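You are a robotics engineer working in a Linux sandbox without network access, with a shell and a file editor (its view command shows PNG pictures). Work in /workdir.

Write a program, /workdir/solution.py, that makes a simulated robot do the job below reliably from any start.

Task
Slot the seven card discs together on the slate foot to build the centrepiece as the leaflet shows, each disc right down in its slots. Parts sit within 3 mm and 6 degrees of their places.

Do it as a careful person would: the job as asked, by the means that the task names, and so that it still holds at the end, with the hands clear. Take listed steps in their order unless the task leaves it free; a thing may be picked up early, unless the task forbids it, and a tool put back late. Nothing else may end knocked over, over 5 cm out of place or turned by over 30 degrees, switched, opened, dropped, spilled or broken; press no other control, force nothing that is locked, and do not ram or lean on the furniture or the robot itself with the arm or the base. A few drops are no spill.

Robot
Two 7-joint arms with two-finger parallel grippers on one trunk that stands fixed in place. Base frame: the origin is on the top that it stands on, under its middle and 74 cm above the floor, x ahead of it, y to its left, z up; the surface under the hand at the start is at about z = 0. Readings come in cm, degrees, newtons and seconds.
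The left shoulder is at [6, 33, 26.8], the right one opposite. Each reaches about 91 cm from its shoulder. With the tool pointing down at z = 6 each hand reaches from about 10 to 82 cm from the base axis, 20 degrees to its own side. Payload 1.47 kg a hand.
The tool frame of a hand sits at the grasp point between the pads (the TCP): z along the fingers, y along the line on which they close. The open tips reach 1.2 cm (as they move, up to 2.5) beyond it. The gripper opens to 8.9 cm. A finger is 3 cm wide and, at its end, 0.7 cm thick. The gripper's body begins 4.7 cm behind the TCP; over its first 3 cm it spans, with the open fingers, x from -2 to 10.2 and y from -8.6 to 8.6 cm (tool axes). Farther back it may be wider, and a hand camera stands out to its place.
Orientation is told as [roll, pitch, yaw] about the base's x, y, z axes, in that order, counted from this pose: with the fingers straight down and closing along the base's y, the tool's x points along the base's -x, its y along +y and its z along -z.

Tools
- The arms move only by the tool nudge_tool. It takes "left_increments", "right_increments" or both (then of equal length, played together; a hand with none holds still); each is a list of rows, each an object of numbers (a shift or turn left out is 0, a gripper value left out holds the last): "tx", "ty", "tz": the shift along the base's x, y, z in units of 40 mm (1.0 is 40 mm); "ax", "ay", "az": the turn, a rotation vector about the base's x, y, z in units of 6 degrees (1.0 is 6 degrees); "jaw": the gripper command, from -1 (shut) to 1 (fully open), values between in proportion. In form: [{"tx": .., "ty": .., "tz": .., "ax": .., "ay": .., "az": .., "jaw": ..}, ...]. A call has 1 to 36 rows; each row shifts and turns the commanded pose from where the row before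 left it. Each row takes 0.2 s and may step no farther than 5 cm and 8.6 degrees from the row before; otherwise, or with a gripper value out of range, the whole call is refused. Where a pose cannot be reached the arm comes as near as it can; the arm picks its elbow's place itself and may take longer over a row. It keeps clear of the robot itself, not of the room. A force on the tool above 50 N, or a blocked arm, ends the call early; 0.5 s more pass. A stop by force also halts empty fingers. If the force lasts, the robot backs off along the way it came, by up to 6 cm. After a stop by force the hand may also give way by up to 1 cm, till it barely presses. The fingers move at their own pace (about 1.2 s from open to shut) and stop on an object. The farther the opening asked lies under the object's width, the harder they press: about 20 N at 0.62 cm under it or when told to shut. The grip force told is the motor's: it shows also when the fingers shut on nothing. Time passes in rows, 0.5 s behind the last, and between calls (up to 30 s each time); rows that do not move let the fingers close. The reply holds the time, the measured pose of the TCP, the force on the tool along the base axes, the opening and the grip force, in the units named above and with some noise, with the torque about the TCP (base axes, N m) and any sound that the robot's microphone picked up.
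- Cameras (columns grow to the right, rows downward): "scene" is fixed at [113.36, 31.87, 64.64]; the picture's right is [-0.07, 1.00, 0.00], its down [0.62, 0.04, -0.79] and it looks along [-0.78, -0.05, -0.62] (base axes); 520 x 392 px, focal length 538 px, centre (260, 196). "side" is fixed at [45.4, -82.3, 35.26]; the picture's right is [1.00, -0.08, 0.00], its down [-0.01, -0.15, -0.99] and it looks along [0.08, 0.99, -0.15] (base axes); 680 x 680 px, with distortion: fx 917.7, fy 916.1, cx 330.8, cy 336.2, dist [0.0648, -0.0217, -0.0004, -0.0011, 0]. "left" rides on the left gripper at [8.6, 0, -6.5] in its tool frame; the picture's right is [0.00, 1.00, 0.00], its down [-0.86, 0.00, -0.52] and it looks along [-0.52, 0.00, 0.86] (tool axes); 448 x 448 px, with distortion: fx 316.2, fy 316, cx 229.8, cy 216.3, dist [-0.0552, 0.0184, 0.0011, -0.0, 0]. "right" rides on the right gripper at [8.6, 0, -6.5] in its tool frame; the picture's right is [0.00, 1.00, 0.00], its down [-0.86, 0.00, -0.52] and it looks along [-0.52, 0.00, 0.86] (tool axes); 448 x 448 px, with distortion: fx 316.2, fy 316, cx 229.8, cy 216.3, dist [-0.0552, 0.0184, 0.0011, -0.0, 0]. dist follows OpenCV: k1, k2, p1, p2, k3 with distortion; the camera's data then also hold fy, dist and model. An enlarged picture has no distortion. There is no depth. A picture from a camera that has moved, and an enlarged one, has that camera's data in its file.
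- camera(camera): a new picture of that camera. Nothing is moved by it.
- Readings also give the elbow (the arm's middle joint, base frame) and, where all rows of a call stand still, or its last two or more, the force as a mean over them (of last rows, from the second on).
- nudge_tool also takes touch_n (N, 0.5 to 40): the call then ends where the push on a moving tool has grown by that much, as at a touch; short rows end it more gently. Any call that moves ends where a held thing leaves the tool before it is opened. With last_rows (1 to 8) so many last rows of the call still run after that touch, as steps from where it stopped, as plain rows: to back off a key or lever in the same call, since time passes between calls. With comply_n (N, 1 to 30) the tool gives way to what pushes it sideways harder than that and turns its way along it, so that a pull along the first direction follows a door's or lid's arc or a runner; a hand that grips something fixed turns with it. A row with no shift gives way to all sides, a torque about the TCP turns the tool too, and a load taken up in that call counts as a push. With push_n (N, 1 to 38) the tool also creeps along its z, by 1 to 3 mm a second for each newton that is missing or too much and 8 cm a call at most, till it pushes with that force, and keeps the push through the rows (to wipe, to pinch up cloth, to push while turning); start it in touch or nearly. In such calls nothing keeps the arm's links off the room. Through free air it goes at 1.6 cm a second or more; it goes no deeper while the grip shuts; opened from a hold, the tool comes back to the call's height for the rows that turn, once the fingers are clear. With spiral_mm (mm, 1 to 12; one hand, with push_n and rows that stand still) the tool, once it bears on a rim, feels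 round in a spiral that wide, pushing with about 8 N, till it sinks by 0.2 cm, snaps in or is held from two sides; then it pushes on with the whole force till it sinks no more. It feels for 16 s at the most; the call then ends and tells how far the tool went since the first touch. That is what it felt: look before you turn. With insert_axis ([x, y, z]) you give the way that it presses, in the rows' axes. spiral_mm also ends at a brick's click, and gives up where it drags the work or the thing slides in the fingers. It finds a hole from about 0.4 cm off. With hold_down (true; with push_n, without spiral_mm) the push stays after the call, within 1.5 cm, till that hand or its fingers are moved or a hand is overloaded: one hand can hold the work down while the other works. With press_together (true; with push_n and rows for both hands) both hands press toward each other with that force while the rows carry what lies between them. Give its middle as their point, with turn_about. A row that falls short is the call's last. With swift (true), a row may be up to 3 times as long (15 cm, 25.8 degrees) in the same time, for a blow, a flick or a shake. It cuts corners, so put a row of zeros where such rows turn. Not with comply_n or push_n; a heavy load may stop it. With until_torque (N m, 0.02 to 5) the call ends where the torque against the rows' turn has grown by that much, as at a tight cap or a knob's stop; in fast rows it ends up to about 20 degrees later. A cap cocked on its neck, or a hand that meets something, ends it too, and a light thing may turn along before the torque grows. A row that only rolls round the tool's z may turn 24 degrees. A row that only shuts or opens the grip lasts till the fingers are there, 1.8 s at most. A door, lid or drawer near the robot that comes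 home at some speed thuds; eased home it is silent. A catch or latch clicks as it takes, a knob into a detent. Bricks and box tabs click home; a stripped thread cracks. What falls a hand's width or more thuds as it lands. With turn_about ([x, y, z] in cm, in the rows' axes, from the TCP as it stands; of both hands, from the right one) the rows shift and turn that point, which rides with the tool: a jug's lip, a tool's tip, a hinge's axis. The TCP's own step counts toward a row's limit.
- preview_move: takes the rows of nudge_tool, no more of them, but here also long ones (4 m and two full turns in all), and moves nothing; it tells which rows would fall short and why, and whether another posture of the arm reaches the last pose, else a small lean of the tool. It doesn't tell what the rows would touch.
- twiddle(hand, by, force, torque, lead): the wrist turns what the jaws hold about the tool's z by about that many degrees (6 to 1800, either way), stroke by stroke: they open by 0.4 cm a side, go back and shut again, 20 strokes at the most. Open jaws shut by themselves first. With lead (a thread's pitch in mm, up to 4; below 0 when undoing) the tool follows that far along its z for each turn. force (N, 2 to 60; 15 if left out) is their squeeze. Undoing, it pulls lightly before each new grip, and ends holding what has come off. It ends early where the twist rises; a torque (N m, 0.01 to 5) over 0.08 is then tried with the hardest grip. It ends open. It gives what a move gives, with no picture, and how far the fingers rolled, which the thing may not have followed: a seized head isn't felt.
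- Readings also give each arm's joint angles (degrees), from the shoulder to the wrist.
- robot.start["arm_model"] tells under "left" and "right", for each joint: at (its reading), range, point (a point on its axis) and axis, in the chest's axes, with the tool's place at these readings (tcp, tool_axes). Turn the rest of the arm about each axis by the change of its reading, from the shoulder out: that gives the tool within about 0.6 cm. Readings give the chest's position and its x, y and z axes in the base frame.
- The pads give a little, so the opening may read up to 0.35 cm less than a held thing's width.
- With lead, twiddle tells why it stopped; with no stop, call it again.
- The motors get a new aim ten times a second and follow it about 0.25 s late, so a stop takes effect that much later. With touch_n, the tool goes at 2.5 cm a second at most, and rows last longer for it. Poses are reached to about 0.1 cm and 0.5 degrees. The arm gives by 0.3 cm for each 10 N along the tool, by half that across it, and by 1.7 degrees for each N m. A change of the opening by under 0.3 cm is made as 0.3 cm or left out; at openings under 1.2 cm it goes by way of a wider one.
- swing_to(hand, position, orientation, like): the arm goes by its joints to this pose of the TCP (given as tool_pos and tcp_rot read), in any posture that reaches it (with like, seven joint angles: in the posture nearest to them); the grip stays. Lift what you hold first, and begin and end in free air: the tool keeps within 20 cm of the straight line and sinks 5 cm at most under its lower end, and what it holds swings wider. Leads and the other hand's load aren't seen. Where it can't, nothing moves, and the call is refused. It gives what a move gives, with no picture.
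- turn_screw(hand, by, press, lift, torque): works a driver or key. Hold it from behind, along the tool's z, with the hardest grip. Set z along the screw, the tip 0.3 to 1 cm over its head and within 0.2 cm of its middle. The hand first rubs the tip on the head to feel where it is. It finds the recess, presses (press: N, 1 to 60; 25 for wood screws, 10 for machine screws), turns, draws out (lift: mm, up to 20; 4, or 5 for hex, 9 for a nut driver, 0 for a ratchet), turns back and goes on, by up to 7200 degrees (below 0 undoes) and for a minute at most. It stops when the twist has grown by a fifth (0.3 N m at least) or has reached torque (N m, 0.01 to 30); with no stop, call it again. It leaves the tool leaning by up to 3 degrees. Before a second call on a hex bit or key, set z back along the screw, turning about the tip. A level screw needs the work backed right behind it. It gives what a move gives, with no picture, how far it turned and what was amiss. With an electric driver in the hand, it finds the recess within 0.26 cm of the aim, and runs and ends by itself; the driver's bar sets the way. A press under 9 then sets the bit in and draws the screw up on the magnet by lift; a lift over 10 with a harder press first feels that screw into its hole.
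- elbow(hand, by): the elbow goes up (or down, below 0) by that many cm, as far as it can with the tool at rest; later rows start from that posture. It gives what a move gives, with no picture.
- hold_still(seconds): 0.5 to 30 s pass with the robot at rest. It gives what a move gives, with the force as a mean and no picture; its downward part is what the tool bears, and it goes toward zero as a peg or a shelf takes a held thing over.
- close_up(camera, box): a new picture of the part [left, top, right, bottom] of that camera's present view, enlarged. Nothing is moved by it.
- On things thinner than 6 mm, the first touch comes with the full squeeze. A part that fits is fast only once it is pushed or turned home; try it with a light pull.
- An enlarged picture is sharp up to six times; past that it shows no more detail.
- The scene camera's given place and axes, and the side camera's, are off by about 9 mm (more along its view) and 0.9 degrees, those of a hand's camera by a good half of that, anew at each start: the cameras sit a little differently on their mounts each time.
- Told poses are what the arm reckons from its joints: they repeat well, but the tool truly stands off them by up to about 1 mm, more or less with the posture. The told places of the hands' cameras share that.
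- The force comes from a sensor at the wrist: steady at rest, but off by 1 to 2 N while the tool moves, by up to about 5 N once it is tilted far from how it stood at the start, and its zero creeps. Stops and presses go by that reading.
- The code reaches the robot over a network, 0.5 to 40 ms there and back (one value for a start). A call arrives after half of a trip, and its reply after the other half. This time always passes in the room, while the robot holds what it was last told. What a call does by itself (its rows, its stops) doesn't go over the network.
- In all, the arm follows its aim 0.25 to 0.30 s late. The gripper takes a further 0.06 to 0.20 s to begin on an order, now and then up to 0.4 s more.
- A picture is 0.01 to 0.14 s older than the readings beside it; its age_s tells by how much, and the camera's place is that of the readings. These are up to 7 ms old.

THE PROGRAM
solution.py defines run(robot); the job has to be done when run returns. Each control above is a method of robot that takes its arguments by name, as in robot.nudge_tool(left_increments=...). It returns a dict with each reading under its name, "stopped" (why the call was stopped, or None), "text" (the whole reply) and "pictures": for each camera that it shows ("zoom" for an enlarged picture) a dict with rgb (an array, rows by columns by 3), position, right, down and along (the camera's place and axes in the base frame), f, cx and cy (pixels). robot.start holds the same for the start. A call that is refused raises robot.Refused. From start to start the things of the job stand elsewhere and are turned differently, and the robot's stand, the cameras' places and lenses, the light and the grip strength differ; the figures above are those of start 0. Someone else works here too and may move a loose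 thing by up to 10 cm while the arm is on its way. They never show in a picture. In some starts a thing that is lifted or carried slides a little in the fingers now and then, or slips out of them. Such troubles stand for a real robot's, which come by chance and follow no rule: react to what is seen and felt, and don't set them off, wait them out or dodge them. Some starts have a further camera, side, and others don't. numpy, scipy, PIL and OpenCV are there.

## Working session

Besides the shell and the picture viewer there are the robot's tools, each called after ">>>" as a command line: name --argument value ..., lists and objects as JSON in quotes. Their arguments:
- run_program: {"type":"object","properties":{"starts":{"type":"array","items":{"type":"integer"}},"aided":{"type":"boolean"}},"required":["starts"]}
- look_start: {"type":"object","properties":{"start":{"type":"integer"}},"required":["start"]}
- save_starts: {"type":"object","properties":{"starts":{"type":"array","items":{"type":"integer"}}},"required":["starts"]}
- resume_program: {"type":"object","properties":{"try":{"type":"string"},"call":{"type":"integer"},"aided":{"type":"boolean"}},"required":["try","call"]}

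Start 0 reads:
time: 0.0
left_tool_pos: [39.87, 49.18, 33.51]
left_tcp_rot: [0.0, 0.0, 0.0]
left_ft_force: [0.0, 0.0, 0.0]
left_moment: [0.0, 0.0, 0.0]
left_gripper_width: 8.89
left_grip_force: 0.1
left_joint angles: [-57.9, -22.9, 26.1, 119.2, 10.0, 81.6, 144.9]
left_elbow: [4.18, 25.79, 55.62]
right_tool_pos: [46.26, 2.35, 34.67]
right_tcp_rot: [0.0, -0.1, 0.0]
right_ft_force: [0.0, 0.0, 0.0]
right_moment: [0.0, 0.0, 0.0]
right_gripper_width: 8.89
right_grip_force: 0.0
right_joint angles: [35.3, 12.0, 7.0, 82.7, -1.6, 85.3, -137.7]
right_elbow: [14.8, -26.0, 54.4]
chest position: [-0.01, -0.01, 26.81]
chest axes: [[1.0, 0.0, 0.0], [0.0, 1.0, 0.0], [0.0, 0.0, 1.0]]
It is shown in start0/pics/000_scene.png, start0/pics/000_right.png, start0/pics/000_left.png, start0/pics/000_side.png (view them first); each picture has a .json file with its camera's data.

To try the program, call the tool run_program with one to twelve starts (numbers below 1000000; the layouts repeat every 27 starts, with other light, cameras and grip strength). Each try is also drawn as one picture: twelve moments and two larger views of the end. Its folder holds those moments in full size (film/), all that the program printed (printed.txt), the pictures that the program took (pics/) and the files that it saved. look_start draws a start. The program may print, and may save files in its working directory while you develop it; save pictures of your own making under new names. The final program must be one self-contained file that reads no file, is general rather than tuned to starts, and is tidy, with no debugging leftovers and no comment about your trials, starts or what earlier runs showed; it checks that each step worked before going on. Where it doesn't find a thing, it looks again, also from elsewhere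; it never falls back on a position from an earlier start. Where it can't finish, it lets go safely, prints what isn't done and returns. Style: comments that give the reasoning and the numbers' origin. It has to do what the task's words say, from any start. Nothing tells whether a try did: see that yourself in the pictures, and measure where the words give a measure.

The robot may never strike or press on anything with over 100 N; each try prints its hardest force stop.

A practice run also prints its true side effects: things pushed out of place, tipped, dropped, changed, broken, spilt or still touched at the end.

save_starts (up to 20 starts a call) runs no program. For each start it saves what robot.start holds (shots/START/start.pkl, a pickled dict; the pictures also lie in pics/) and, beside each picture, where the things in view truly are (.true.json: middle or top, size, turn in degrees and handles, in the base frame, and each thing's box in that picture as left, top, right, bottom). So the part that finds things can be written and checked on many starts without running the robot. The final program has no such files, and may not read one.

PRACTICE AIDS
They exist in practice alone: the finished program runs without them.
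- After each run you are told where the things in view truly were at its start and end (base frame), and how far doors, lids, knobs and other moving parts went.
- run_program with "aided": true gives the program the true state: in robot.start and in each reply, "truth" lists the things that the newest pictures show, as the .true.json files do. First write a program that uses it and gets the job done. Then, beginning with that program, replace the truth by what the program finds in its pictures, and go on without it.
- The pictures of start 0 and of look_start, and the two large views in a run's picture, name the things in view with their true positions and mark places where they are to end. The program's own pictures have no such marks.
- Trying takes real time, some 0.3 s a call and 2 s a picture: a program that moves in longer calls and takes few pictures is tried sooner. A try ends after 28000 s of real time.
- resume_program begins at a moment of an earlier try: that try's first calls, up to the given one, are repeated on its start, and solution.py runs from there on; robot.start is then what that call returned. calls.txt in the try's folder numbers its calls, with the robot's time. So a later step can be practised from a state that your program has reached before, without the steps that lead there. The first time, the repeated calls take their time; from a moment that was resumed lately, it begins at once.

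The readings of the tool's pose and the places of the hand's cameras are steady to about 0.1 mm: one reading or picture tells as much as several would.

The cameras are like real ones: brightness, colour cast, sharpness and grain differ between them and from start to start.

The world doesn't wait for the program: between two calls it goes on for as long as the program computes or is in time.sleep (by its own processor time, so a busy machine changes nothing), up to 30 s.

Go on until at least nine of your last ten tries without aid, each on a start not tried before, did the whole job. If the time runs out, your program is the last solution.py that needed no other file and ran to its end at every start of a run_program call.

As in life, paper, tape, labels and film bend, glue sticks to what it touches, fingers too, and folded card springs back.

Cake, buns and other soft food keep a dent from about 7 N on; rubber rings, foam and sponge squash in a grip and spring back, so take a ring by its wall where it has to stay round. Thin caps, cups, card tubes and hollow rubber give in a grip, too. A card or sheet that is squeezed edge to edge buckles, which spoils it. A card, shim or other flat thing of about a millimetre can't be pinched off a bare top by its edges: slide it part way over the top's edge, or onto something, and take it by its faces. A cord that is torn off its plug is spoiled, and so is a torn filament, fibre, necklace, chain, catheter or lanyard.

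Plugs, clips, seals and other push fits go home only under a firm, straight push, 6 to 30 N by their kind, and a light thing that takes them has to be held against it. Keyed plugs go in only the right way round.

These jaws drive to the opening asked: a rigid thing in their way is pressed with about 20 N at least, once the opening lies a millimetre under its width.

```bash
cd /workdir; ls -laR . | head -50; for f in start0/pics/*.json; do echo $f; cat $f; echo; done; nproc; free -g; python3 -c "import cv2, scipy, numpy, sys; print(cv2.__version__, scipy.__version__, numpy.__version__, sys.version)"
```

```text
.:
total 16
drwxr-xr-x  4 agent agent 4096 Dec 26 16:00 .
drwxr-xr-x 22 root  root  4096 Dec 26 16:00 ..
drwxr-xr-x  2 agent agent 4096 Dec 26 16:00 pics
drwxr-xr-x  3 agent agent 4096 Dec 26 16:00 start0

./pics:
total 8
drwxr-xr-x 2 agent agent 4096 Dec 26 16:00 .
drwxr-xr-x 4 agent agent 4096 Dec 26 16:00 ..

./start0:
total 12
drwxr-xr-x 3 agent agent 4096 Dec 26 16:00 .
drwxr-xr-x 4 agent agent 4096 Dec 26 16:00 ..
drwxr-xr-x 2 agent agent 4096 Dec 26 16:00 pics

./start0/pics:
total 1400
drwxr-xr-x 2 agent agent   4096 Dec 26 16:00 .
drwxr-xr-x 3 agent agent   4096 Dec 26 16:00 ..
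-rw-r--r-- 1 agent agent    265 Jan  1  1970 000_left.json
-rw-r--r-- 1 agent agent 249817 Jan  1  1970 000_left.png
-rw-r--r-- 1 agent agent    268 Jan  1  1970 000_right.json
-rw-r--r-- 1 agent agent 299099 Jan  1  1970 000_right.png
-rw-r--r-- 1 agent agent    196 Jan  1  1970 000_scene.json
-rw-r--r-- 1 agent agent 262823 Jan  1  1970 000_scene.png
-rw-r--r-- 1 agent agent    274 Jan  1  1970 000_side.json
-rw-r--r-- 1 agent agent 587640 Jan  1  1970 000_side.png
start0/pics/000_left.json
{"position": [31.23, 49.18, 39.97], "right": [0.0004, 1.0, -0.0009], "down": [0.8562, 0.0, 0.5167], "along": [0.5167, -0.001, -0.8562], "f": 316.2, "cx": 229.8, "cy": 216.3, "fy": 316.0, "dist": [-0.0552, 0.0184, 0.0011, -0.0, 0], "model": "radial", "age_s": 0.054}
start0/pics/000_right.json
{"position": [37.64, 2.32, 41.07], "right": [-0.0005, 1.0, -0.0013], "down": [0.8553, 0.001, 0.5181], "along": [0.5181, -0.0009, -0.8553], "f": 316.2, "cx": 229.8, "cy": 216.3, "fy": 316.0, "dist": [-0.0552, 0.0184, 0.0011, -0.0, 0], "model": "radial", "age_s": 0.029}
start0/pics/000_scene.json
{"position": [113.36, 31.87, 64.64], "right": [-0.0652, 0.9979, 0.0], "down": [0.6179, 0.0404, -0.7852], "along": [-0.7836, -0.0512, -0.6192], "f": 538.5, "cx": 260.0, "cy": 196.0, "age_s": 0.026}
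start0/pics/000_side.json
{"position": [45.4, -82.3, 35.26], "right": [0.9965, -0.0838, 0.0], "down": [-0.0125, -0.1482, -0.9889], "along": [0.0828, 0.9854, -0.1487], "f": 917.7, "cx": 330.8, "cy": 336.2, "fy": 916.1, "dist": [0.0648, -0.0217, -0.0004, -0.0011, 0], "model": "radial", "age_s": 0.035}
2
               total        used        free      shared  buff/cache   available
Mem:               3           0           3           0           0           3
Swap:              0           0           0
4.12.0 1.16.1 2.3.5 3.13.15 (main, Aug  5 2026, 12:25:43) [GCC 15.3.0]
```

View /workdir/start0/pics/000_scene.png

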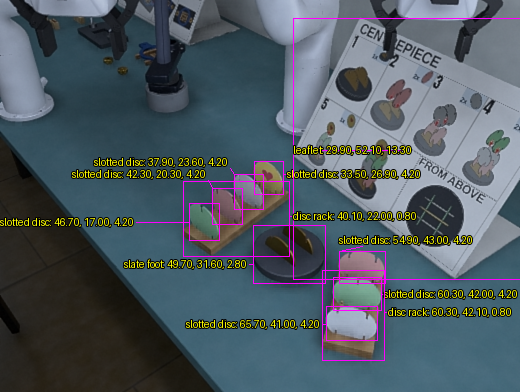

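View /workdir/start0/pics/000_right.png

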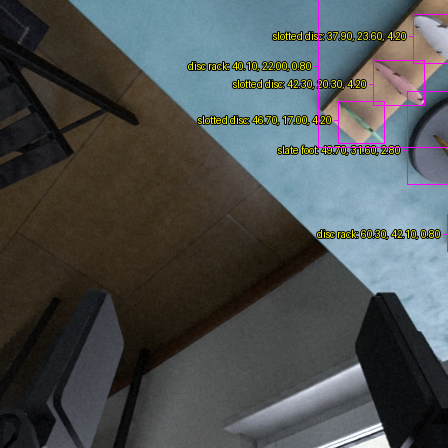

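View /workdir/start0/pics/000_left.png

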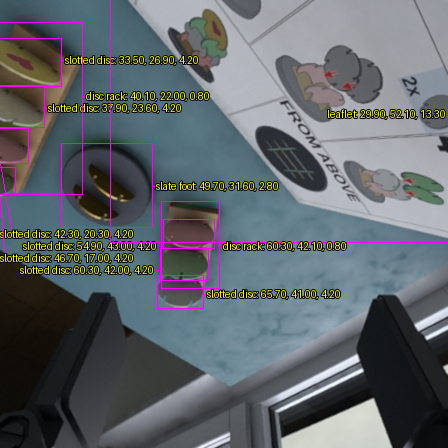

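View /workdir/start0/pics/000_side.png

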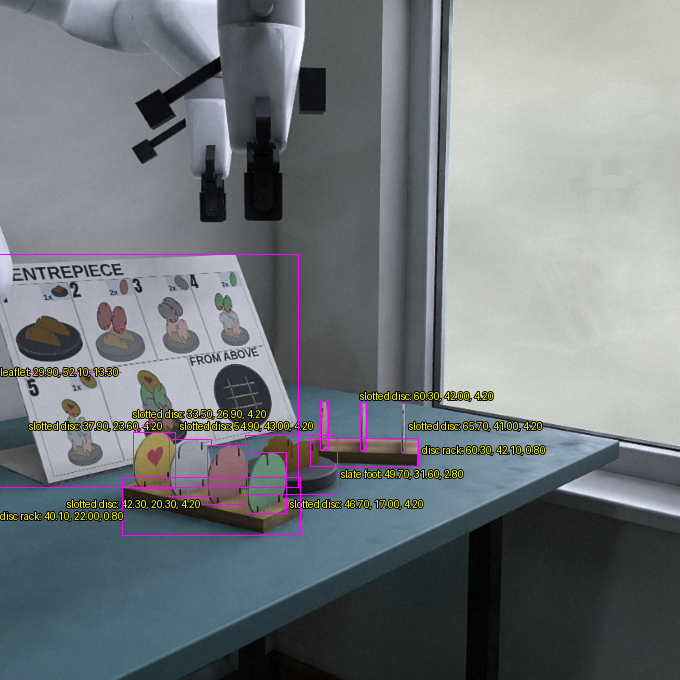

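>>> save_starts --starts '[0,1,2,3,4,5,6,7,8,9,10,11,12,13,14,15,16,17,18,19]'

```text
shots/0: start.pkl, pics/000_scene.true.json, pics/000_right.true.json, pics/000_left.true.json, pics/000_side.true.json
shots/1: start.pkl, pics/000_scene.true.json, pics/000_right.true.json, pics/000_left.true.json, pics/000_side.true.json
shots/2: start.pkl, pics/000_scene.true.json, pics/000_right.true.json, pics/000_left.true.json, pics/000_side.true.json
shots/3: start.pkl, pics/000_scene.true.json, pics/000_right.true.json, pics/000_left.true.json, pics/000_side.true.json
shots/4: start.pkl, pics/000_scene.true.json, pics/000_right.true.json, pics/000_left.true.json, pics/000_side.true.json
shots/5: start.pkl, pics/000_scene.true.json, pics/000_right.true.json, pics/000_left.true.json, pics/000_side.true.json
shots/6: start.pkl, pics/000_scene.true.json, pics/000_right.true.json, pics/000_left.true.json, pics/000_side.true.json
shots/7: start.pkl, pics/000_scene.true.json, pics/000_right.true.json, pics/000_left.true.json, pics/000_side.true.json
shots/8: start.pkl, pics/000_scene.true.json, pics/000_right.true.json, pics/000_left.true.json, pics/000_side.true.json
shots/9: start.pkl, pics/000_scene.true.json, pics/000_right.true.json, pics/000_left.true.json, pics/000_side.true.json
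shots/10: start.pkl, pics/000_scene.true.json, pics/000_right.true.json, pics/000_left.true.json, pics/000_side.true.json
shots/11: start.pkl, pics/000_scene.true.json, pics/000_right.true.json, pics/000_left.true.json, pics/000_side.true.json
shots/12: start.pkl, pics/000_scene.true.json, pics/000_right.true.json, pics/000_left.true.json, pics/000_side.true.json
shots/13: start.pkl, pics/000_scene.true.json, pics/000_right.true.json, pics/000_left.true.json, pics/000_side.true.json
shots/14: start.pkl, pics/000_scene.true.json, pics/000_right.true.json, pics/000_left.true.json, pics/000_side.true.json
shots/15: start.pkl, pics/000_scene.true.json, pics/000_right.true.json, pics/000_left.true.json, pics/000_side.true.json
shots/16: start.pkl, pics/000_scene.true.json, pics/000_right.true.json, pics/000_left.true.json, pics/000_side.true.json
shots/17: start.pkl, pics/000_scene.true.json, pics/000_right.true.json, pics/000_left.true.json, pics/000_side.true.json
shots/18: start.pkl, pics/000_scene.true.json, pics/000_right.true.json, pics/000_left.true.json, pics/000_side.true.json
shots/19: start.pkl, pics/000_scene.true.json, pics/000_right.true.json, pics/000_left.true.json, pics/000_side.true.json
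```

```bash
cd /workdir; ls -R shots | head -30; for f in shots/0/pics/*.true.json; do echo $f; cat $f; echo; done
```

```text
shots:
0
1
10
11
12
13
14
15
16
17
18
19
2
3
4
5
6
7
8
9

shots/0:
pics
start.pkl

shots/0/pics:
000_left.json
000_left.png
000_left.true.json
shots/0/pics/000_left.true.json
{"time_s": 0.0, "things": [{"name": "slate foot", "centre": [49.7, 31.6, 2.8], "size": [12.0, 12.0, 5.5], "yaw": 47.0, "tilt": 0, "foot_top_z": [0.0, 5.5], "box": [61, 143, 152, 227]}, {"name": "slotted disc", "centre": [42.3, 20.3, 4.2], "size": [7.0, 0.2, 7.0], "yaw": 53.0, "tilt": 2, "foot_top_z": [0.6, 7.8], "box": [-6, 128, 28, 163]}, {"name": "slotted disc", "centre": [54.9, 43.0, 4.2], "size": [7.0, 0.2, 7.0], "yaw": 79.0, "tilt": 2, "foot_top_z": [0.6, 7.8], "box": [163, 219, 214, 248]}, {"name": "slotted disc", "centre": [37.9, 23.6, 4.2], "size": [7.0, 0.2, 7.0], "yaw": 53.0, "tilt": 2, "foot_top_z": [0.6, 7.8], "box": [-6, 85, 44, 127]}, {"name": "slotted disc", "centre": [65.7, 41.0, 4.2], "size": [7.0, 0.2, 7.0], "yaw": 79.0, "tilt": 2, "foot_top_z": [0.6, 7.8], "box": [157, 275, 203, 308]}, {"name": "slotted disc", "centre": [46.7, 17.0, 4.2], "size": [7.0, 0.2, 7.0], "yaw": 53.0, "tilt": 2, "foot_top_z": [0.6, 7.8], "box": [-7, 167, 15, 197]}, {"name": "slotted disc", "centre": [60.3, 42.0, 4.2], "size": [7.0, 0.2, 7.0], "yaw": 79.0, "tilt": 2, "foot_top_z": [0.6, 7.8], "box": [160, 248, 208, 280]}, {"name": "slotted disc", "centre": [33.5, 26.9, 4.2], "size": [7.0, 0.2, 7.0], "yaw": 53.0, "tilt": 2, "foot_top_z": [0.6, 7.8], "box": [-5, 38, 61, 86]}, {"name": "leaflet", "centre": [29.9, 52.1, 13.3], "size": [42.0, 19.3, 26.5], "yaw": 40.0, "tilt": 0, "foot_top_z": [0.0, 26.5], "box": [110, -18, 466, 242]}, {"name": "disc rack", "centre": [60.3, 42.1, 0.8],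 "size": [7.0, 15.0, 1.6], "yaw": 79.0, "tilt": 0, "foot_top_z": [0.0, 1.6], "box": [161, 201, 219, 288]}, {"name": "disc rack", "centre": [40.1, 22.0, 0.8], "size": [7.0, 20.5, 1.6], "yaw": 53.0, "tilt": 0, "foot_top_z": [0.0, 1.6], "box": [-7, 22, 82, 194]}]}
shots/0/pics/000_right.true.json
{"time_s": 0.0, "things": [{"name": "slate foot", "centre": [49.7, 31.6, 2.8], "size": [12.0, 12.0, 5.5], "yaw": 47.0, "tilt": 0, "foot_top_z": [0.0, 5.5], "box": [407, 91, 466, 184]}, {"name": "slotted disc", "centre": [42.3, 20.3, 4.2], "size": [7.0, 0.2, 7.0], "yaw": 53.0, "tilt": 2, "foot_top_z": [0.6, 7.8], "box": [373, 60, 424, 105]}, {"name": "slotted disc", "centre": [54.9, 43.0, 4.2], "size": [7.0, 0.2, 7.0], "yaw": 79.0, "tilt": 2, "foot_top_z": [0.6, 7.8]}, {"name": "slotted disc", "centre": [37.9, 23.6, 4.2], "size": [7.0, 0.2, 7.0], "yaw": 53.0, "tilt": 2, "foot_top_z": [0.6, 7.8], "box": [413, 14, 464, 63]}, {"name": "slotted disc", "centre": [65.7, 41.0, 4.2], "size": [7.0, 0.2, 7.0], "yaw": 79.0, "tilt": 2, "foot_top_z": [0.6, 7.8]}, {"name": "slotted disc", "centre": [46.7, 17.0, 4.2], "size": [7.0, 0.2, 7.0], "yaw": 53.0, "tilt": 2, "foot_top_z": [0.6, 7.8], "box": [338, 101, 384, 143]}, {"name": "slotted disc", "centre": [60.3, 42.0, 4.2], "size": [7.0, 0.2, 7.0], "yaw": 79.0, "tilt": 2, "foot_top_z": [0.6, 7.8]}, {"name": "slotted disc", "centre": [33.5, 26.9, 4.2], "size": [7.0, 0.2, 7.0], "yaw": 53.0, "tilt": 2, "foot_top_z": [0.6, 7.8]}, {"name": "leaflet", "centre": [29.9, 52.1, 13.3], "size": [42.0, 19.3, 26.5], "yaw": 40.0, "tilt": 0, "foot_top_z": [0.0, 26.5]}, {"name": "disc rack", "centre": [60.3, 42.1, 0.8], "size": [7.0, 15.0, 1.6], "yaw": 79.0, "tilt": 0, "foot_top_z": [0.0, 1.6], "box": [447, 214, 466, 251]}, {"name": "disc rack", "centre": [40.1, 22.0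, 0.8], "size": [7.0, 20.5, 1.6], "yaw": 53.0, "tilt": 0, "foot_top_z": [0.0, 1.6], "box": [318, -19, 466, 147]}]}
shots/0/pics/000_scene.true.json
{"time_s": 0.0, "things": [{"name": "slate foot", "centre": [49.7, 31.6, 2.8], "size": [12.0, 12.0, 5.5], "yaw": 47.0, "tilt": 0, "foot_top_z": [0.0, 5.5], "box": [253, 225, 325, 283]}, {"name": "slotted disc", "centre": [42.3, 20.3, 4.2], "size": [7.0, 0.2, 7.0], "yaw": 53.0, "tilt": 2, "foot_top_z": [0.6, 7.8], "box": [212, 188, 242, 224]}, {"name": "slotted disc", "centre": [54.9, 43.0, 4.2], "size": [7.0, 0.2, 7.0], "yaw": 79.0, "tilt": 2, "foot_top_z": [0.6, 7.8], "box": [339, 251, 385, 283]}, {"name": "slotted disc", "centre": [37.9, 23.6, 4.2], "size": [7.0, 0.2, 7.0], "yaw": 53.0, "tilt": 2, "foot_top_z": [0.6, 7.8], "box": [234, 174, 263, 209]}, {"name": "slotted disc", "centre": [65.7, 41.0, 4.2], "size": [7.0, 0.2, 7.0], "yaw": 79.0, "tilt": 2, "foot_top_z": [0.6, 7.8], "box": [326, 306, 377, 340]}, {"name": "slotted disc", "centre": [46.7, 17.0, 4.2], "size": [7.0, 0.2, 7.0], "yaw": 53.0, "tilt": 2, "foot_top_z": [0.6, 7.8], "box": [189, 203, 219, 240]}, {"name": "slotted disc", "centre": [60.3, 42.0, 4.2], "size": [7.0, 0.2, 7.0], "yaw": 79.0, "tilt": 2, "foot_top_z": [0.6, 7.8], "box": [333, 277, 381, 310]}, {"name": "slotted disc", "centre": [33.5, 26.9, 4.2], "size": [7.0, 0.2, 7.0], "yaw": 53.0, "tilt": 2, "foot_top_z": [0.6, 7.8], "box": [254, 161, 283, 194]}, {"name": "leaflet", "centre": [29.9, 52.1, 13.3], "size": [42.0, 19.3, 26.5], "yaw": 40.0, "tilt": 0, "foot_top_z": [0.0, 26.5], "box": [293, 18, 520, 279]}, {"name": "disc rack", "centre": [60.3, 42.1, 0.8], "size": [7.0, 15.0, 1.6], "yaw": 79.0, "tilt": 0, "foot_top_z": [0.0, 1.6], "box": [322, 270, 384, 360]}, {"name": "disc rack", "centre": [40.1,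 22.0, 0.8], "size": [7.0, 20.5, 1.6], "yaw": 53.0, "tilt": 0, "foot_top_z": [0.0, 1.6], "box": [183, 181, 289, 256]}]}
shots/0/pics/000_side.true.json
{"time_s": 0.0, "things": [{"name": "slate foot", "centre": [49.7, 31.6, 2.8], "size": [12.0, 12.0, 5.5], "yaw": 47.0, "tilt": 0, "foot_top_z": [0.0, 5.5], "box": [245, 435, 337, 494]}, {"name": "slotted disc", "centre": [42.3, 20.3, 4.2], "size": [7.0, 0.2, 7.0], "yaw": 53.0, "tilt": 2, "foot_top_z": [0.6, 7.8], "box": [207, 445, 247, 504]}, {"name": "slotted disc", "centre": [54.9, 43.0, 4.2], "size": [7.0, 0.2, 7.0], "yaw": 79.0, "tilt": 2, "foot_top_z": [0.6, 7.8], "box": [320, 401, 328, 449]}, {"name": "slotted disc", "centre": [37.9, 23.6, 4.2], "size": [7.0, 0.2, 7.0], "yaw": 53.0, "tilt": 2, "foot_top_z": [0.6, 7.8], "box": [169, 439, 211, 496]}, {"name": "slotted disc", "centre": [65.7, 41.0, 4.2], "size": [7.0, 0.2, 7.0], "yaw": 79.0, "tilt": 2, "foot_top_z": [0.6, 7.8], "box": [401, 403, 405, 452]}, {"name": "slotted disc", "centre": [46.7, 17.0, 4.2], "size": [7.0, 0.2, 7.0], "yaw": 53.0, "tilt": 2, "foot_top_z": [0.6, 7.8], "box": [247, 452, 286, 513]}, {"name": "slotted disc", "centre": [60.3, 42.0, 4.2], "size": [7.0, 0.2, 7.0], "yaw": 79.0, "tilt": 2, "foot_top_z": [0.6, 7.8], "box": [360, 402, 366, 450]}, {"name": "slotted disc", "centre": [33.5, 26.9, 4.2], "size": [7.0, 0.2, 7.0], "yaw": 53.0, "tilt": 2, "foot_top_z": [0.6, 7.8], "box": [133, 432, 175, 488]}, {"name": "leaflet", "centre": [29.9, 52.1, 13.3], "size": [42.0, 19.3, 26.5], "yaw": 40.0, "tilt": 0, "foot_top_z": [0.0, 26.5], "box": [-21, 254, 298, 487]}, {"name": "disc rack", "centre": [60.3, 42.1, 0.8], "size": [7.0, 15.0, 1.6], "yaw": 79.0, "tilt": 0, "foot_top_z": [0.0, 1.6], "box": [310, 438, 418, 466]}, {"name": "disc rack", "centre": [40.1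, 22.0, 0.8], "size": [7.0, 20.5, 1.6], "yaw": 53.0, "tilt": 0, "foot_top_z": [0.0, 1.6], "box": [122, 477, 300, 535]}]}
```

>>> save_starts --starts '[20,21,22,23,24,25,26,27,28,29,30,31,32,33,34,35,36,37,38,39]'

```text
shots/20: start.pkl, pics/000_scene.true.json, pics/000_right.true.json, pics/000_left.true.json, pics/000_side.true.json
shots/21: start.pkl, pics/000_scene.true.json, pics/000_right.true.json, pics/000_left.true.json, pics/000_side.true.json
shots/22: start.pkl, pics/000_scene.true.json, pics/000_right.true.json, pics/000_left.true.json, pics/000_side.true.json
shots/23: start.pkl, pics/000_scene.true.json, pics/000_right.true.json, pics/000_left.true.json, pics/000_side.true.json
shots/24: start.pkl, pics/000_scene.true.json, pics/000_right.true.json, pics/000_left.true.json, pics/000_side.true.json
shots/25: start.pkl, pics/000_scene.true.json, pics/000_right.true.json, pics/000_left.true.json, pics/000_side.true.json
shots/26: start.pkl, pics/000_scene.true.json, pics/000_right.true.json, pics/000_left.true.json, pics/000_side.true.json
shots/27: start.pkl, pics/000_scene.true.json, pics/000_right.true.json, pics/000_left.true.json, pics/000_side.true.json
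shots/28: start.pkl, pics/000_scene.true.json, pics/000_right.true.json, pics/000_left.true.json, pics/000_side.true.json
shots/29: start.pkl, pics/000_scene.true.json, pics/000_right.true.json, pics/000_left.true.json, pics/000_side.true.json
shots/30: start.pkl, pics/000_scene.true.json, pics/000_right.true.json, pics/000_left.true.json, pics/000_side.true.json
shots/31: start.pkl, pics/000_scene.true.json, pics/000_right.true.json, pics/000_left.true.json, pics/000_side.true.json
shots/32: start.pkl, pics/000_scene.true.json, pics/000_right.true.json, pics/000_left.true.json, pics/000_side.true.json
shots/33: start.pkl, pics/000_scene.true.json, pics/000_right.true.json, pics/000_left.true.json, pics/000_side.true.json
shots/34: start.pkl, pics/000_scene.true.json, pics/000_right.true.json, pics/000_left.true.json, pics/000_side.true.json
shots/35: start.pkl, pics/000_scene.true.json, pics/000_right.true.json, pics/000_left.true.json, pics/000_side.true.json
shots/36: start.pkl, pics/000_scene.true.json, pics/000_right.true.json, pics/000_left.true.json, pics/000_side.true.json
shots/37: start.pkl, pics/000_scene.true.json, pics/000_right.true.json, pics/000_left.true.json, pics/000_side.true.json
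shots/38: start.pkl, pics/000_scene.true.json, pics/000_right.true.json, pics/000_left.true.json, pics/000_side.true.json
shots/39: start.pkl, pics/000_scene.true.json, pics/000_right.true.json, pics/000_left.true.json, pics/000_side.true.json
```

```bash
cd /workdir; mkdir -p dev view; cat > dev/ls.py <<'E'
import pickle, json, glob, numpy as np, cv2
s=pickle.load(open('shots/0/start.pkl','rb'))
for k,v in s.items():
    if k=='pictures':
        for c,p in v.items(): print(c,{a:(b if a!='rgb' else b.shape) for a,b in p.items()})
    else: print(k,repr(v))
for i in range(40):
    s=pickle.load(open(f'shots/{i}/start.pkl','rb'))
    th={}
    best=max((json.load(open(f))['things'] for f in glob.glob(f'shots/{i}/pics/*.true.json')),key=len)
    print(i,list(s['pictures']),s['left_tool_pos'],s['right_tool_pos'],s['pictures']['scene']['position'],s['chest position'])
    for t in best:
        if t['name']!='slotted disc': print('    ',t['name'],t['centre'],t['size'],t['yaw'])
    print('     discs',[(t['centre'],t['size'][0],t['tilt']) for t in best if t['name']=='slotted disc'][:2])
E
python3 dev/ls.py
```

```text
stopped None
text 'time: 0.0\nleft_tool_pos: [39.87, 49.18, 33.51]\nleft_tcp_rot: [0.0, 0.0, 0.0]\nleft_ft_force: [0.0, 0.0, 0.0]\nleft_moment: [0.0, 0.0, 0.0]\nleft_gripper_width: 8.89\nleft_grip_force: 0.1\nleft_joint angles: [-57.9, -22.9, 26.1, 119.2, 10.0, 81.6, 144.9]\nleft_elbow: [4.18, 25.79, 55.62]\nright_tool_pos: [46.26, 2.35, 34.67]\nright_tcp_rot: [0.0, -0.1, 0.0]\nright_ft_force: [0.0, 0.0, 0.0]\nright_moment: [0.0, 0.0, 0.0]\nright_gripper_width: 8.89\nright_grip_force: 0.0\nright_joint angles: [35.3, 12.0, 7.0, 82.7, -1.6, 85.3, -137.7]\nright_elbow: [14.8, -26.0, 54.4]\nchest position: [-0.01, -0.01, 26.81]\nchest axes: [[1.0, 0.0, 0.0], [0.0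, 1.0, 0.0], [0.0, 0.0, 1.0]]'
time 0.0
left_tool_pos [39.87, 49.18, 33.51]
left_tcp_rot [0.0, 0.0, 0.0]
left_ft_force [0.0, 0.0, 0.0]
left_moment [0.0, 0.0, 0.0]
left_gripper_width 8.89
left_grip_force 0.1
left_joint angles [-57.9, -22.9, 26.1, 119.2, 10.0, 81.6, 144.9]
left_elbow [4.18, 25.79, 55.62]
right_tool_pos [46.26, 2.35, 34.67]
right_tcp_rot [0.0, -0.1, 0.0]
right_ft_force [0.0, 0.0, 0.0]
right_moment [0.0, 0.0, 0.0]
right_gripper_width 8.89
right_grip_force 0.0
right_joint angles [35.3, 12.0, 7.0, 82.7, -1.6, 85.3, -137.7]
right_elbow [14.8, -26.0, 54.4]
chest position [-0.01, -0.01, 26.81]
chest axes [[1.0, 0.0, 0.0], [0.0, 1.0, 0.0], [0.0, 0.0, 1.0]]
scene {'position': array([113.36,  31.87,  64.64]), 'right': array([-0.0652,  0.9979,  0.    ]), 'down': array([ 0.6179,  0.0404, -0.7852]), 'along': array([-0.7836, -0.0512, -0.6192]), 'f': 538.5, 'cx': 260.0, 'cy': 196.0, 'age_s': 0.026, 'rgb': (392, 520, 3)}
right {'position': array([37.64,  2.32, 41.07]), 'right': array([-5.0e-04,  1.0e+00, -1.3e-03]), 'down': array([0.8553, 0.001 , 0.5181]), 'along': array([ 0.5181, -0.0009, -0.8553]), 'f': 316.2, 'cx': 229.8, 'cy': 216.3, 'fy': 316.0, 'dist': array([-0.0552,  0.0184,  0.0011, -0.    ,  0.    ]), 'model': 'radial', 'age_s': 0.029, 'rgb': (448, 448, 3)}
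left {'position': array([31.23, 49.18, 39.97]), 'right': array([ 4.e-04,  1.e+00, -9.e-04]), 'down': array([0.8562, 0.    , 0.5167]), 'along': array([ 0.5167, -0.001 , -0.8562]), 'f': 316.2, 'cx': 229.8, 'cy': 216.3, 'fy': 316.0, 'dist': array([-0.0552,  0.0184,  0.0011, -0.    ,  0.    ]), 'model': 'radial', 'age_s': 0.054, 'rgb': (448, 448, 3)}
side {'position': array([ 45.4 , -82.3 ,  35.26]), 'right': array([ 0.9965, -0.0838,  0.    ]), 'down': array([-0.0125, -0.1482, -0.9889]), 'along': array([ 0.0828,  0.9854, -0.1487]), 'f': 917.7, 'cx': 330.8, 'cy': 336.2, 'fy': 916.1, 'dist': array([ 0.0648, -0.0217, -0.0004, -0.0011,  0.    ]), 'model': 'radial', 'age_s': 0.035, 'rgb': (680, 680, 3)}
arm_model {'left': {'at': [-57.9, -22.86, 26.13, 119.24, 9.96, 81.62, 144.95], 'range': [[-175.0, 175.0], [-116.0, 118.0], [-175.0, 175.0], [-3.0, 181.0], [-175.0, 175.0], [-95.0, 178.0], [-175.0, 175.0]], 'point': [[6.0, 33.0, 0.0], [6.0, 33.0, 0.0], [-0.05, 23.36, 27.0], [4.22, 25.81, 28.83], [33.64, 44.81, 31.39], [33.64, 44.81, 31.39], [39.86, 49.17, 21.69]], 'axis': [[0.0, 0.0, -1.0], [-0.8471, 0.5314, 0.0], [0.2065, 0.3292, -0.9214], [-0.545, 0.8208, 0.1711], [-0.8099, -0.5681, 0.1457], [-0.5743, 0.8187, -0.0001], [-0.0001, 0.0001, 1.0]], 'slides': [False, False, False, False, False, False, False], 'tcp': [39.86, 49.17, 6.71], 'tool_axes': [[-1.0, 0.0001, -0.0001], [0.0001, 1.0, -0.0001], [0.0001, -0.0001, -1.0]]}, 'right': {'at': [35.35, 12.0, 6.99, 82.7, -1.55, 85.34, -137.72], 'range': [[-175.0, 175.0], [-116.0, 118.0], [-175.0, 175.0], [-3.0, 181.0], [-175.0, 175.0], [-95.0, 178.0], [-175.0, 175.0]], 'point': [[6.0, -33.0, 0.0], [6.0, -33.0, 0.0], [10.97, -29.47, 28.66], [14.76, -26.0, 27.58], [40.6, -2.75, 32.54], [40.6, -2.75, 32.54], [46.24, 2.36, 22.85]], 'axis': [[0.0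, 0.0, 1.0], [-0.5785, 0.8157, 0.0], [0.1696, 0.1203, 0.9781], [-0.6713, 0.7407, 0.0253], [0.7372, 0.6709, -0.0805], [-0.6732, 0.7395, -0.0017], [0.0016, -0.0008, -1.0]], 'slides': [False, False, False, False, False, False, False], 'tcp': [46.26, 2.34, 7.87], 'tool_axes': [[-1.0, -0.0006, -0.0016], [-0.0006, 1.0, -0.0008], [0.0016, -0.0008, -1.0]]}}
0 ['scene', 'right', 'left', 'side'] [39.87, 49.18, 33.51] [46.26, 2.35, 34.67] [113.36  31.87  64.64] [-0.01, -0.01, 26.81]
     slate foot [49.7, 31.6, 2.8] [12.0, 12.0, 5.5] 47.0
     leaflet [29.9, 52.1, 13.3] [42.0, 19.3, 26.5] 40.0
     disc rack [60.3, 42.1, 0.8] [7.0, 15.0, 1.6] 79.0
     disc rack [40.1, 22.0, 0.8] [7.0, 20.5, 1.6] 53.0
     discs [([42.3, 20.3, 4.2], 7.0, 2), ([54.9, 43.0, 4.2], 7.0, 2)]
1 ['scene', 'right', 'left', 'side'] [46.03, -4.54, 25.55] [42.93, -47.56, 26.78] [-13.14  -5.41  77.08] [0.0, 0.01, 26.8]
     slate foot [20.8, -27.2, 2.8] [12.0, 12.0, 5.5] -69.0
     leaflet [43.9, -9.0, 13.3] [42.0, 19.3, 26.5] -34.0
     disc rack [33.5, -36.1, 0.8] [7.0, 15.0, 1.6] -26.0Traceback (most recent call last):
  File "/workdir/dev/ls.py", line 13, in <module>
    if t['name']!='slotted disc': print('    ',t['name'],t['centre'],t['size'],t['yaw'])
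                                                                     ~^^^^^^^^
KeyError: 'size'
```

```bash
cd /workdir; cat > dev/ls.py <<'E'
import pickle, json, glob, numpy as np, cv2
for i in range(40):
    s=pickle.load(open(f'shots/{i}/start.pkl','rb'))
    best=max((json.load(open(f))['things'] for f in glob.glob(f'shots/{i}/pics/*.true.json')),key=len)
    print(i,len(s['pictures']),s['left_tool_pos'],s['right_tool_pos'],s['pictures']['scene']['position'],s['chest position'][2], s['left_tcp_rot'], s['right_tcp_rot'])
    print('    ',' | '.join(f"{t['name'][:6]} {t['centre'][:2]} {t.get('size',[0,0])[1]} {t.get('yaw')}" for t in best if t['name']!='slotted disc'),[ (t['centre'][2],t.get('size'),t.get('tilt')) for t in best if t['name']=='slotted disc'][:1])
E
python3 dev/ls.py; python3 - <<'E'
import pickle, cv2, numpy as np
for k in range(3):
    ims=[]
    for i in range(9*k,9*k+9):
        s=pickle.load(open(f'/workdir/shots/{i}/start.pkl','rb'))
        im=s['pictures']['scene']['rgb'][:,:,::-1].copy(); cv2.putText(im,str(i),(5,25),0,0.8,(0,255,255),2)
        ims.append(cv2.resize(im,(520,392)))
    cv2.imwrite(f'/workdir/view/sc{k}.png',np.vstack([np.hstack(ims[j*3:j*3+3]) for j in range(3)]))
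E
```

```text
0 4 [39.87, 49.18, 33.51] [46.26, 2.35, 34.67] [113.36  31.87  64.64] 26.81 [0.0, 0.0, 0.0] [0.0, -0.1, 0.0]
     slate  [49.7, 31.6] 12.0 47.0 | leafle [29.9, 52.1] 19.3 40.0 | disc r [60.3, 42.1] 15.0 79.0 | disc r [40.1, 22.0] 20.5 53.0 [(4.2, [7.0, 0.2, 7.0], 2)]
1 4 [46.03, -4.54, 25.55] [42.93, -47.56, 26.78] [-13.14  -5.41  77.08] 26.8 [0.0, 0.0, -0.1] [0.1, 0.0, -0.1]
     slate  [20.8, -27.2] 12.0 -69.0 | leafle [43.9, -9.0] 19.3 -34.0 | disc r [33.5, -36.1] 15.0 -26.0 | window [34.3, -90.0] 0 None [(4.2, [7.0, 0.2, 7.0], 2)]
2 4 [45.12, 47.55, 32.54] [39.01, 3.03, 32.87] [106.67  29.47  81.26] 26.8 [0.0, 0.0, 0.1] [0.1, 0.0, 0.0]
     slate  [42.2, 27.1] 12.0 25.0 | leafle [35.7, 49.7] 19.3 48.0 | disc r [33.3, 4.0] 20.5 17.0 | disc r [60.6, 32.7] 15.0 47.0 [(4.2, [7.0, 0.2, 7.0], 2)]
3 4 [42.35, 50.23, 31.4] [46.22, -2.04, 32.3] [121.25  16.    61.11] 26.8 [0.3, 0.1, -0.2] [0.0, 0.0, 0.0]
     slate  [45.7, 20.3] 12.0 30.0 | leafle [34.6, 47.2] 19.3 46.0 | disc r [27.4, 10.6] 20.5 65.0 | disc r [64.1, 29.4] 15.0 27.0 [(4.2, [7.0, 0.2, 7.0], 2)]
4 4 [42.07, 48.3, 28.64] [46.21, 2.18, 31.79] [111.52  29.48  59.27] 26.8 [0.0, 0.0, 0.0] [0.0, 0.0, 0.1]
     slate  [47.9, 22.4] 12.0 16.0 | leafle [33.2, 47.5] 19.3 37.0 | disc r [54.6, 37.3] 15.0 33.0 | disc r [35.2, 12.4] 20.5 54.0 [(4.2, [7.0, 0.2, 7.0], 2)]
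5 4 [38.85, 50.97, 31.73] [46.13, 3.31, 34.59] [124.    24.7   61.09] 26.79 [0.0, 0.0, 0.0] [0.0, 0.0, 0.1]
     slate  [45.8, 28.0] 12.0 71.0 | leafle [32.7, 48.9] 19.3 45.0 | disc r [35.3, 14.0] 20.5 42.0 | disc r [67.7, 40.3] 15.0 75.0 [(4.2, [7.0, 0.2, 7.0], 2)]
6 4 [38.32, 51.35, 34.97] [45.88, 6.03, 27.2] [104.19  44.25  80.2 ] 26.8 [0.0, 0.0, 0.1] [0.0, 0.0, 0.0]
     slate  [48.0, 34.8] 12.0 21.0 | leafle [37.0, 61.4] 19.3 41.0 | disc r [39.4, 17.9] 20.5 58.0 | disc r [59.3, 43.5] 15.0 41.0 [(4.2, [7.0, 0.2, 7.0], 2)]
7 4 [45.78, -6.92, 22.19] [36.18, -38.27, 32.27] [61.62 45.05 66.65] 26.8 [0.0, 0.0, 0.0] [0.1, 0.0, -0.1]
     slate  [13.9, 1.9] 12.0 -74.0 | leafle [51.7, 4.6] 19.3 -90.0 | disc r [25.9, 15.5] 20.5 -86.0 | disc r [15.2, -17.0] 15.0 -84.0 [(4.2, [7.0, 0.2, 7.0], 2)]
8 4 [37.63, 39.96, 32.29] [46.13, 4.02, 34.34] [108.32   2.22  70.69] 26.81 [-0.1, 0.0, -0.1] [0.0, 0.0, 0.0]
     slate  [46.8, 24.3] 12.0 48.0 | leafle [31.8, 52.4] 19.3 25.0 | disc r [35.2, 8.7] 20.5 66.0 | disc r [65.5, 30.1] 15.0 80.0 [(4.2, [7.0, 0.2, 7.0], 2)]
9 4 [33.68, 50.53, 34.69] [46.2, 1.71, 35.09] [110.54  37.12  65.84] 26.81 [0.0, 0.0, 0.1] [-0.1, 0.1, 0.0]
     slate  [44.0, 27.2] 12.0 32.0 | leafle [35.4, 55.0] 19.3 39.0 | disc r [37.3, 12.3] 20.5 44.0 | disc r [56.6, 37.3] 15.0 31.0 [(4.2, [7.0, 0.2, 7.0], 2)]
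10 4 [33.36, 47.93, 35.2] [46.24, 0.09, 32.99] [-1.91  9.14 77.31] 26.8 [0.0, 0.0, -0.1] [0.0, 0.0, 0.1]
     slate  [50.9, 25.0] 12.0 66.0 | leafle [40.4, 53.5] 19.3 54.0 | disc r [31.1, 13.9] 20.5 44.0 [(4.2, [7.0, 0.2, 7.0], 2)]
11 4 [41.8, 48.59, 31.6] [45.89, 6.08, 27.04] [107.12  30.56  77.72] 26.82 [0.0, 0.0, 0.0] [0.0, 0.0, 0.0]
     slate  [52.6, 28.8] 12.0 66.0 | leafle [44.4, 57.1] 19.3 33.0 | disc r [37.0, 19.4] 20.5 23.0 | disc r [67.1, 45.4] 15.0 57.0 [(4.2, [7.0, 0.2, 7.0], 2)]
12 4 [46.25, -1.85, 34.88] [37.17, -47.73, 31.98] [ 75.4  -38.32  85.19] 26.81 [-0.1, -0.1, -0.1] [0.0, 0.0, 0.0]
     slate  [27.3, -34.2] 12.0 -7.0 | leafle [51.3, -4.5] 19.3 -55.0 | disc r [43.6, -45.9] 15.0 -40.0 [(4.2, [7.0, 0.2, 7.0], 2)]
13 4 [45.64, -7.71, 25.54] [37.98, -41.5, 33.48] [42.3  93.2  76.15] 26.81 [0.0, 0.0, 0.0] [0.0, 0.0, -0.1]
     slate  [16.4, 1.8] 12.0 -84.0 | leafle [49.5, 6.5] 19.3 -76.0 | disc r [22.7, -21.9] 15.0 -71.0 | disc r [18.9, 18.1] 20.5 -76.0 [(4.2, [7.0, 0.2, 7.0], 2)]
14 4 [15.25, 60.85, 32.95] [38.75, 5.53, 30.74] [-1.95 -3.04 88.01] 26.79 [0.0, 0.0, 0.0] [-0.1, 0.0, 0.0]
     slate  [48.7, 31.5] 12.0 25.0 | leafle [31.2, 58.1] 19.3 39.0 | disc r [38.8, 18.6] 20.5 49.0 [(4.2, [7.0, 0.2, 7.0], 2)]
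15 4 [45.98, -5.37, 25.35] [37.54, -54.24, 35.07] [11.84 17.22 90.42] 26.81 [0.0, 0.0, 0.1] [0.1, 0.0, 0.0]
     slate  [22.5, -29.3] 12.0 -38.0 | leafle [45.7, 0.3] 19.3 -24.0 | disc r [34.8, -49.7] 15.0 -67.0 | disc r [10.4, -12.6] 20.5 -67.0 [(4.2, [7.0, 0.2, 7.0], 2)]
16 4 [34.49, 53.26, 35.2] [46.26, 1.16, 28.98] [113.25  29.82  72.51] 26.81 [0.1, 0.1, -0.2] [0.0, 0.0, 0.0]
     slate  [50.2, 31.8] 12.0 71.0 | leafle [32.1, 62.3] 19.3 37.0 | disc r [36.4, 22.7] 20.5 62.0 [(4.2, [7.0, 0.2, 7.0], 2)]
17 4 [36.41, 50.35, 35.23] [45.52, 8.38, 27.97] [ 74.02 -77.7   83.41] 26.79 [0.1, -0.2, 0.1] [0.0, 0.0, 0.0]
     slate  [17.6, 1.5] 12.0 80.0 | window [49.4, 57.9] 0 None | disc r [13.6, 20.1] 15.0 83.0 [(4.2, [7.0, 0.2, 7.0], 2)]
18 4 [46.2, -3.41, 35.18] [33.79, -44.36, 34.87] [-83.34 -10.2   80.89] 26.8 [0.0, 0.0, 0.1] [0.0, 0.0, 0.0]
     slate  [28.2, -28.0] 12.0 -38.0 | leafle [45.6, -6.3] 19.3 -45.0 | disc r [27.6, -47.6] 15.0 -38.0 [(4.2, [7.0, 0.2, 7.0], 2)]
19 4 [46.27, -1.1, 32.04] [35.11, -53.55, 34.91] [-11.26  -5.16  77.77] 26.8 [0.0, 0.0, 0.0] [0.1, 0.0, 0.0]
     slate  [23.5, -26.4] 12.0 -10.0 | leafle [45.6, -12.4] 19.3 -46.0 | disc r [39.8, -45.2] 15.0 -57.0 | window [41.4, -97.0] 0 None [(4.2, [7.0, 0.2, 7.0], 2)]
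20 4 [46.19, -2.16, 31.8] [44.0, -46.63, 27.22] [ 46.    65.42 106.17] 26.81 [0.0, 0.1, -0.1] [0.0, -0.1, -0.1]
     slate  [19.1, -9.5] 12.0 -97.0 | leafle [51.5, -1.3] 19.3 -102.0 | disc r [21.9, -24.0] 15.0 -87.0 | disc r [18.4, 10.3] 20.5 -95.0 [(4.2, [7.0, 0.2, 7.0], 2)]
21 4 [41.26, 46.66, 34.13] [38.88, 4.68, 28.83] [ -0.26 -17.49  70.98] 26.8 [0.2, -0.1, 0.0] [0.0, 0.0, 0.1]
     slate  [41.4, 27.8] 12.0 76.0 | leafle [33.5, 54.0] 19.3 49.0 | disc r [33.4, 11.2] 20.5 68.0 | disc r [59.0, 42.0] 15.0 78.0 [(4.2, [7.0, 0.2, 7.0], 2)]
22 4 [38.95, 50.86, 30.55] [46.22, 2.38, 30.43] [100.05  37.37  80.61] 26.79 [0.0, 0.0, 0.0] [0.0, 0.0, 0.0]
     slate  [43.8, 30.3] 12.0 50.0 | leafle [29.3, 56.6] 19.3 55.0 | disc r [56.8, 44.3] 15.0 11.0 | disc r [29.7, 16.0] 20.5 31.0 [(4.2, [7.0, 0.2, 7.0], 2)]
23 4 [38.82, -5.33, 31.94] [42.62, -47.84, 31.61] [23.87 57.83 62.18] 26.81 [0.0, -0.1, 0.0] [0.0, 0.0, 0.0]
     slate  [18.2, -3.0] 12.0 -96.0 | leafle [51.5, -12.5] 19.3 -106.0 | disc r [24.3, 10.1] 20.5 -91.0 | disc r [14.9, -21.9] 15.0 -95.0 [(4.2, [7.0, 0.2, 7.0], 2)]
24 4 [45.46, -8.51, 29.82] [39.05, -46.55, 34.98] [55.07 80.84 91.26] 26.8 [-0.1, 0.0, -0.1] [0.0, 0.0, 0.0]
     slate  [16.5, -2.8] 12.0 -86.0 | leafle [52.7, -8.2] 19.3 -109.0 | disc r [20.6, -19.8] 15.0 -93.0 [(4.2, [7.0, 0.2, 7.0], 2)]
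25 4 [45.45, -8.82, 26.49] [44.62, -47.67, 26.67] [55.24 43.16 70.47] 26.82 [0.1, -0.2, -0.2] [0.0, -0.1, 0.0]
     slate  [19.6, -11.4] 12.0 -71.0 | leafle [53.1, -3.9] 19.3 -89.0 | disc r [23.0, -27.2] 15.0 -64.0 | disc r [20.0, 12.7] 20.5 -95.0 [(4.2, [7.0, 0.2, 7.0], 2)]
26 4 [45.73, -7.29, 22.22] [37.65, -51.83, 32.49] [44.12 88.04 78.81] 26.8 [-0.1, -0.1, -0.1] [0.0, -0.1, 0.0]
     slate  [14.5, -5.9] 12.0 -107.0 | leafle [53.0, -2.9] 19.3 -98.0 | disc r [23.8, -30.7] 15.0 -82.0 [(4.2, [7.0, 0.2, 7.0], 2)]
27 4 [44.57, 47.87, 27.0] [46.26, 1.93, 33.57] [113.89  23.38  63.72] 26.8 [0.0, 0.0, 0.0] [0.0, 0.0, 0.0]
     slate  [49.6, 31.6] 12.0 47.0 | leafle [29.9, 52.1] 19.3 41.0 | disc r [60.3, 42.1] 15.0 79.0 | disc r [40.1, 22.0] 20.5 53.0 [(4.2, [7.0, 0.2, 7.0], 2)]
28 4 [38.56, -6.5, 35.22] [43.72, -48.39, 31.02] [-10.38  -3.38  77.4 ] 26.79 [0.0, 0.0, -0.1] [-0.1, 0.0, 0.0]
     slate  [20.8, -27.2] 12.0 -69.0 | leafle [43.9, -9.0] 19.3 -34.0 | disc r [33.5, -36.1] 15.0 -26.0 | window [34.3, -90.0] 0 None [(4.2, [7.0, 0.2, 7.0], 2)]
29 4 [38.83, 44.58, 34.41] [38.5, 7.46, 33.36] [ 29.06 -81.3   82.37] 26.78 [0.0, 0.0, 0.0] [0.0, -0.1, 0.0]
     slate  [42.2, 27.1] 12.0 25.0 | leafle [35.7, 49.7] 19.3 48.0 | disc r [33.3, 4.0] 20.5 17.0 | disc r [60.6, 32.7] 15.0 47.0 [(4.2, [7.0, 0.2, 7.0], 2)]
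30 4 [42.29, 45.6, 34.86] [50.85, 2.4, 29.41] [108.37  20.77  79.88] 26.8 [0.1, -0.1, 0.0] [0.0, 0.0, 0.0]
     slate  [45.7, 20.3] 12.0 30.0 | leafle [34.6, 47.1] 19.3 46.0 | disc r [27.4, 10.6] 20.5 65.0 | disc r [64.2, 29.3] 15.0 27.0 [(4.2, [7.0, 0.2, 7.0], 2)]
31 4 [33.1, 50.85, 30.67] [38.55, 6.62, 33.95] [97.14 26.55 74.23] 26.81 [0.0, -0.1, 0.1] [0.0, 0.0, 0.1]
     slate  [47.9, 22.4] 12.0 16.0 | leafle [33.2, 47.5] 19.3 37.0 | disc r [35.2, 12.4] 20.5 54.0 | disc r [54.6, 37.3] 15.0 33.0 [(4.2, [7.0, 0.2, 7.0], 2)]
32 4 [38.94, 48.59, 35.18] [46.21, 2.15, 33.23] [-1.32 11.72 75.68] 26.8 [0.0, 0.0, 0.0] [0.0, 0.1, 0.1]
     slate  [45.8, 28.0] 12.0 71.0 | leafle [32.7, 48.9] 19.3 45.0 | disc r [35.2, 14.0] 20.5 42.0 [(4.2, [7.0, 0.2, 7.0], 2)]
33 4 [41.49, 47.11, 25.08] [39.05, 3.26, 29.16] [124.57  27.39  58.45] 26.8 [0.0, 0.0, 0.0] [0.0, 0.0, 0.0]
     slate  [48.0, 34.8] 12.0 21.0 | leafle [37.0, 61.4] 19.3 41.0 | disc r [59.3, 43.5] 15.0 41.0 | disc r [39.4, 17.9] 20.5 58.0 [(4.2, [7.0, 0.2, 7.0], 2)]
34 4 [38.52, -7.09, 33.78] [42.77, -47.76, 27.09] [57.44 36.93 79.2 ] 26.82 [-0.1, 0.0, 0.0] [0.0, 0.0, -0.1]
     slate  [13.9, 1.9] 12.0 -74.0 | leafle [51.7, 4.6] 19.3 -90.0 | disc r [15.2, -17.0] 15.0 -84.0 | disc r [25.9, 15.5] 20.5 -86.0 [(4.2, [7.0, 0.2, 7.0], 2)]
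35 4 [41.5, 43.54, 29.3] [54.83, -0.63, 25.42] [105.68  22.18  76.18] 26.8 [-0.1, 0.0, 0.1] [0.0, 0.0, 0.0]
     slate  [46.7, 24.3] 12.0 48.0 | leafle [31.8, 52.5] 19.3 25.0 | disc r [35.2, 8.7] 20.5 66.0 | disc r [65.5, 30.1] 15.0 80.0 [(4.2, [7.0, 0.2, 7.0], 2)]
36 4 [33.78, 50.38, 35.17] [39.05, 3.16, 33.08] [ 21.81 -99.79 100.45] 26.8 [0.1, 0.0, -0.1] [0.0, 0.0, 0.0]
     slate  [44.0, 27.2] 12.0 32.0 | leafle [35.4, 55.0] 19.3 39.0 | disc r [37.3, 12.3] 20.5 44.0 | disc r [56.6, 37.3] 15.0 31.0 [(4.2, [7.0, 0.2, 7.0], 2)]
37 4 [34.18, 45.1, 35.22] [38.94, 4.13, 33.1] [99.9  35.22 85.11] 26.81 [0.0, 0.0, 0.0] [0.0, 0.0, 0.1]
     slate  [50.9, 25.0] 12.0 66.0 | leafle [40.4, 53.5] 19.3 54.0 | disc r [31.1, 13.9] 20.5 44.0 [(4.2, [7.0, 0.2, 7.0], 2)]
38 4 [37.48, 50.64, 30.94] [46.27, 1.42, 28.56] [117.86  17.15  60.62] 26.8 [0.0, 0.0, 0.0] [0.0, 0.0, 0.0]
     slate  [52.6, 28.8] 12.0 66.0 | leafle [44.4, 57.1] 19.3 33.0 | disc r [37.0, 19.4] 20.5 23.0 | disc r [67.1, 45.4] 15.0 57.0 [(4.2, [7.0, 0.2, 7.0], 2)]
39 4 [45.85, -6.2, 22.18] [36.72, -47.56, 27.16] [14.55 26.11 75.78] 26.81 [0.0, 0.0, 0.0] [0.0, 0.1, 0.0]
     slate  [27.3, -34.2] 12.0 -7.0 | leafle [51.3, -4.5] 19.3 -55.0 | disc r [43.6, -45.9] 15.0 -40.0 | disc r [11.5, -14.6] 20.5 -29.0 [(4.2, [7.0, 0.2, 7.0], 2)]
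```

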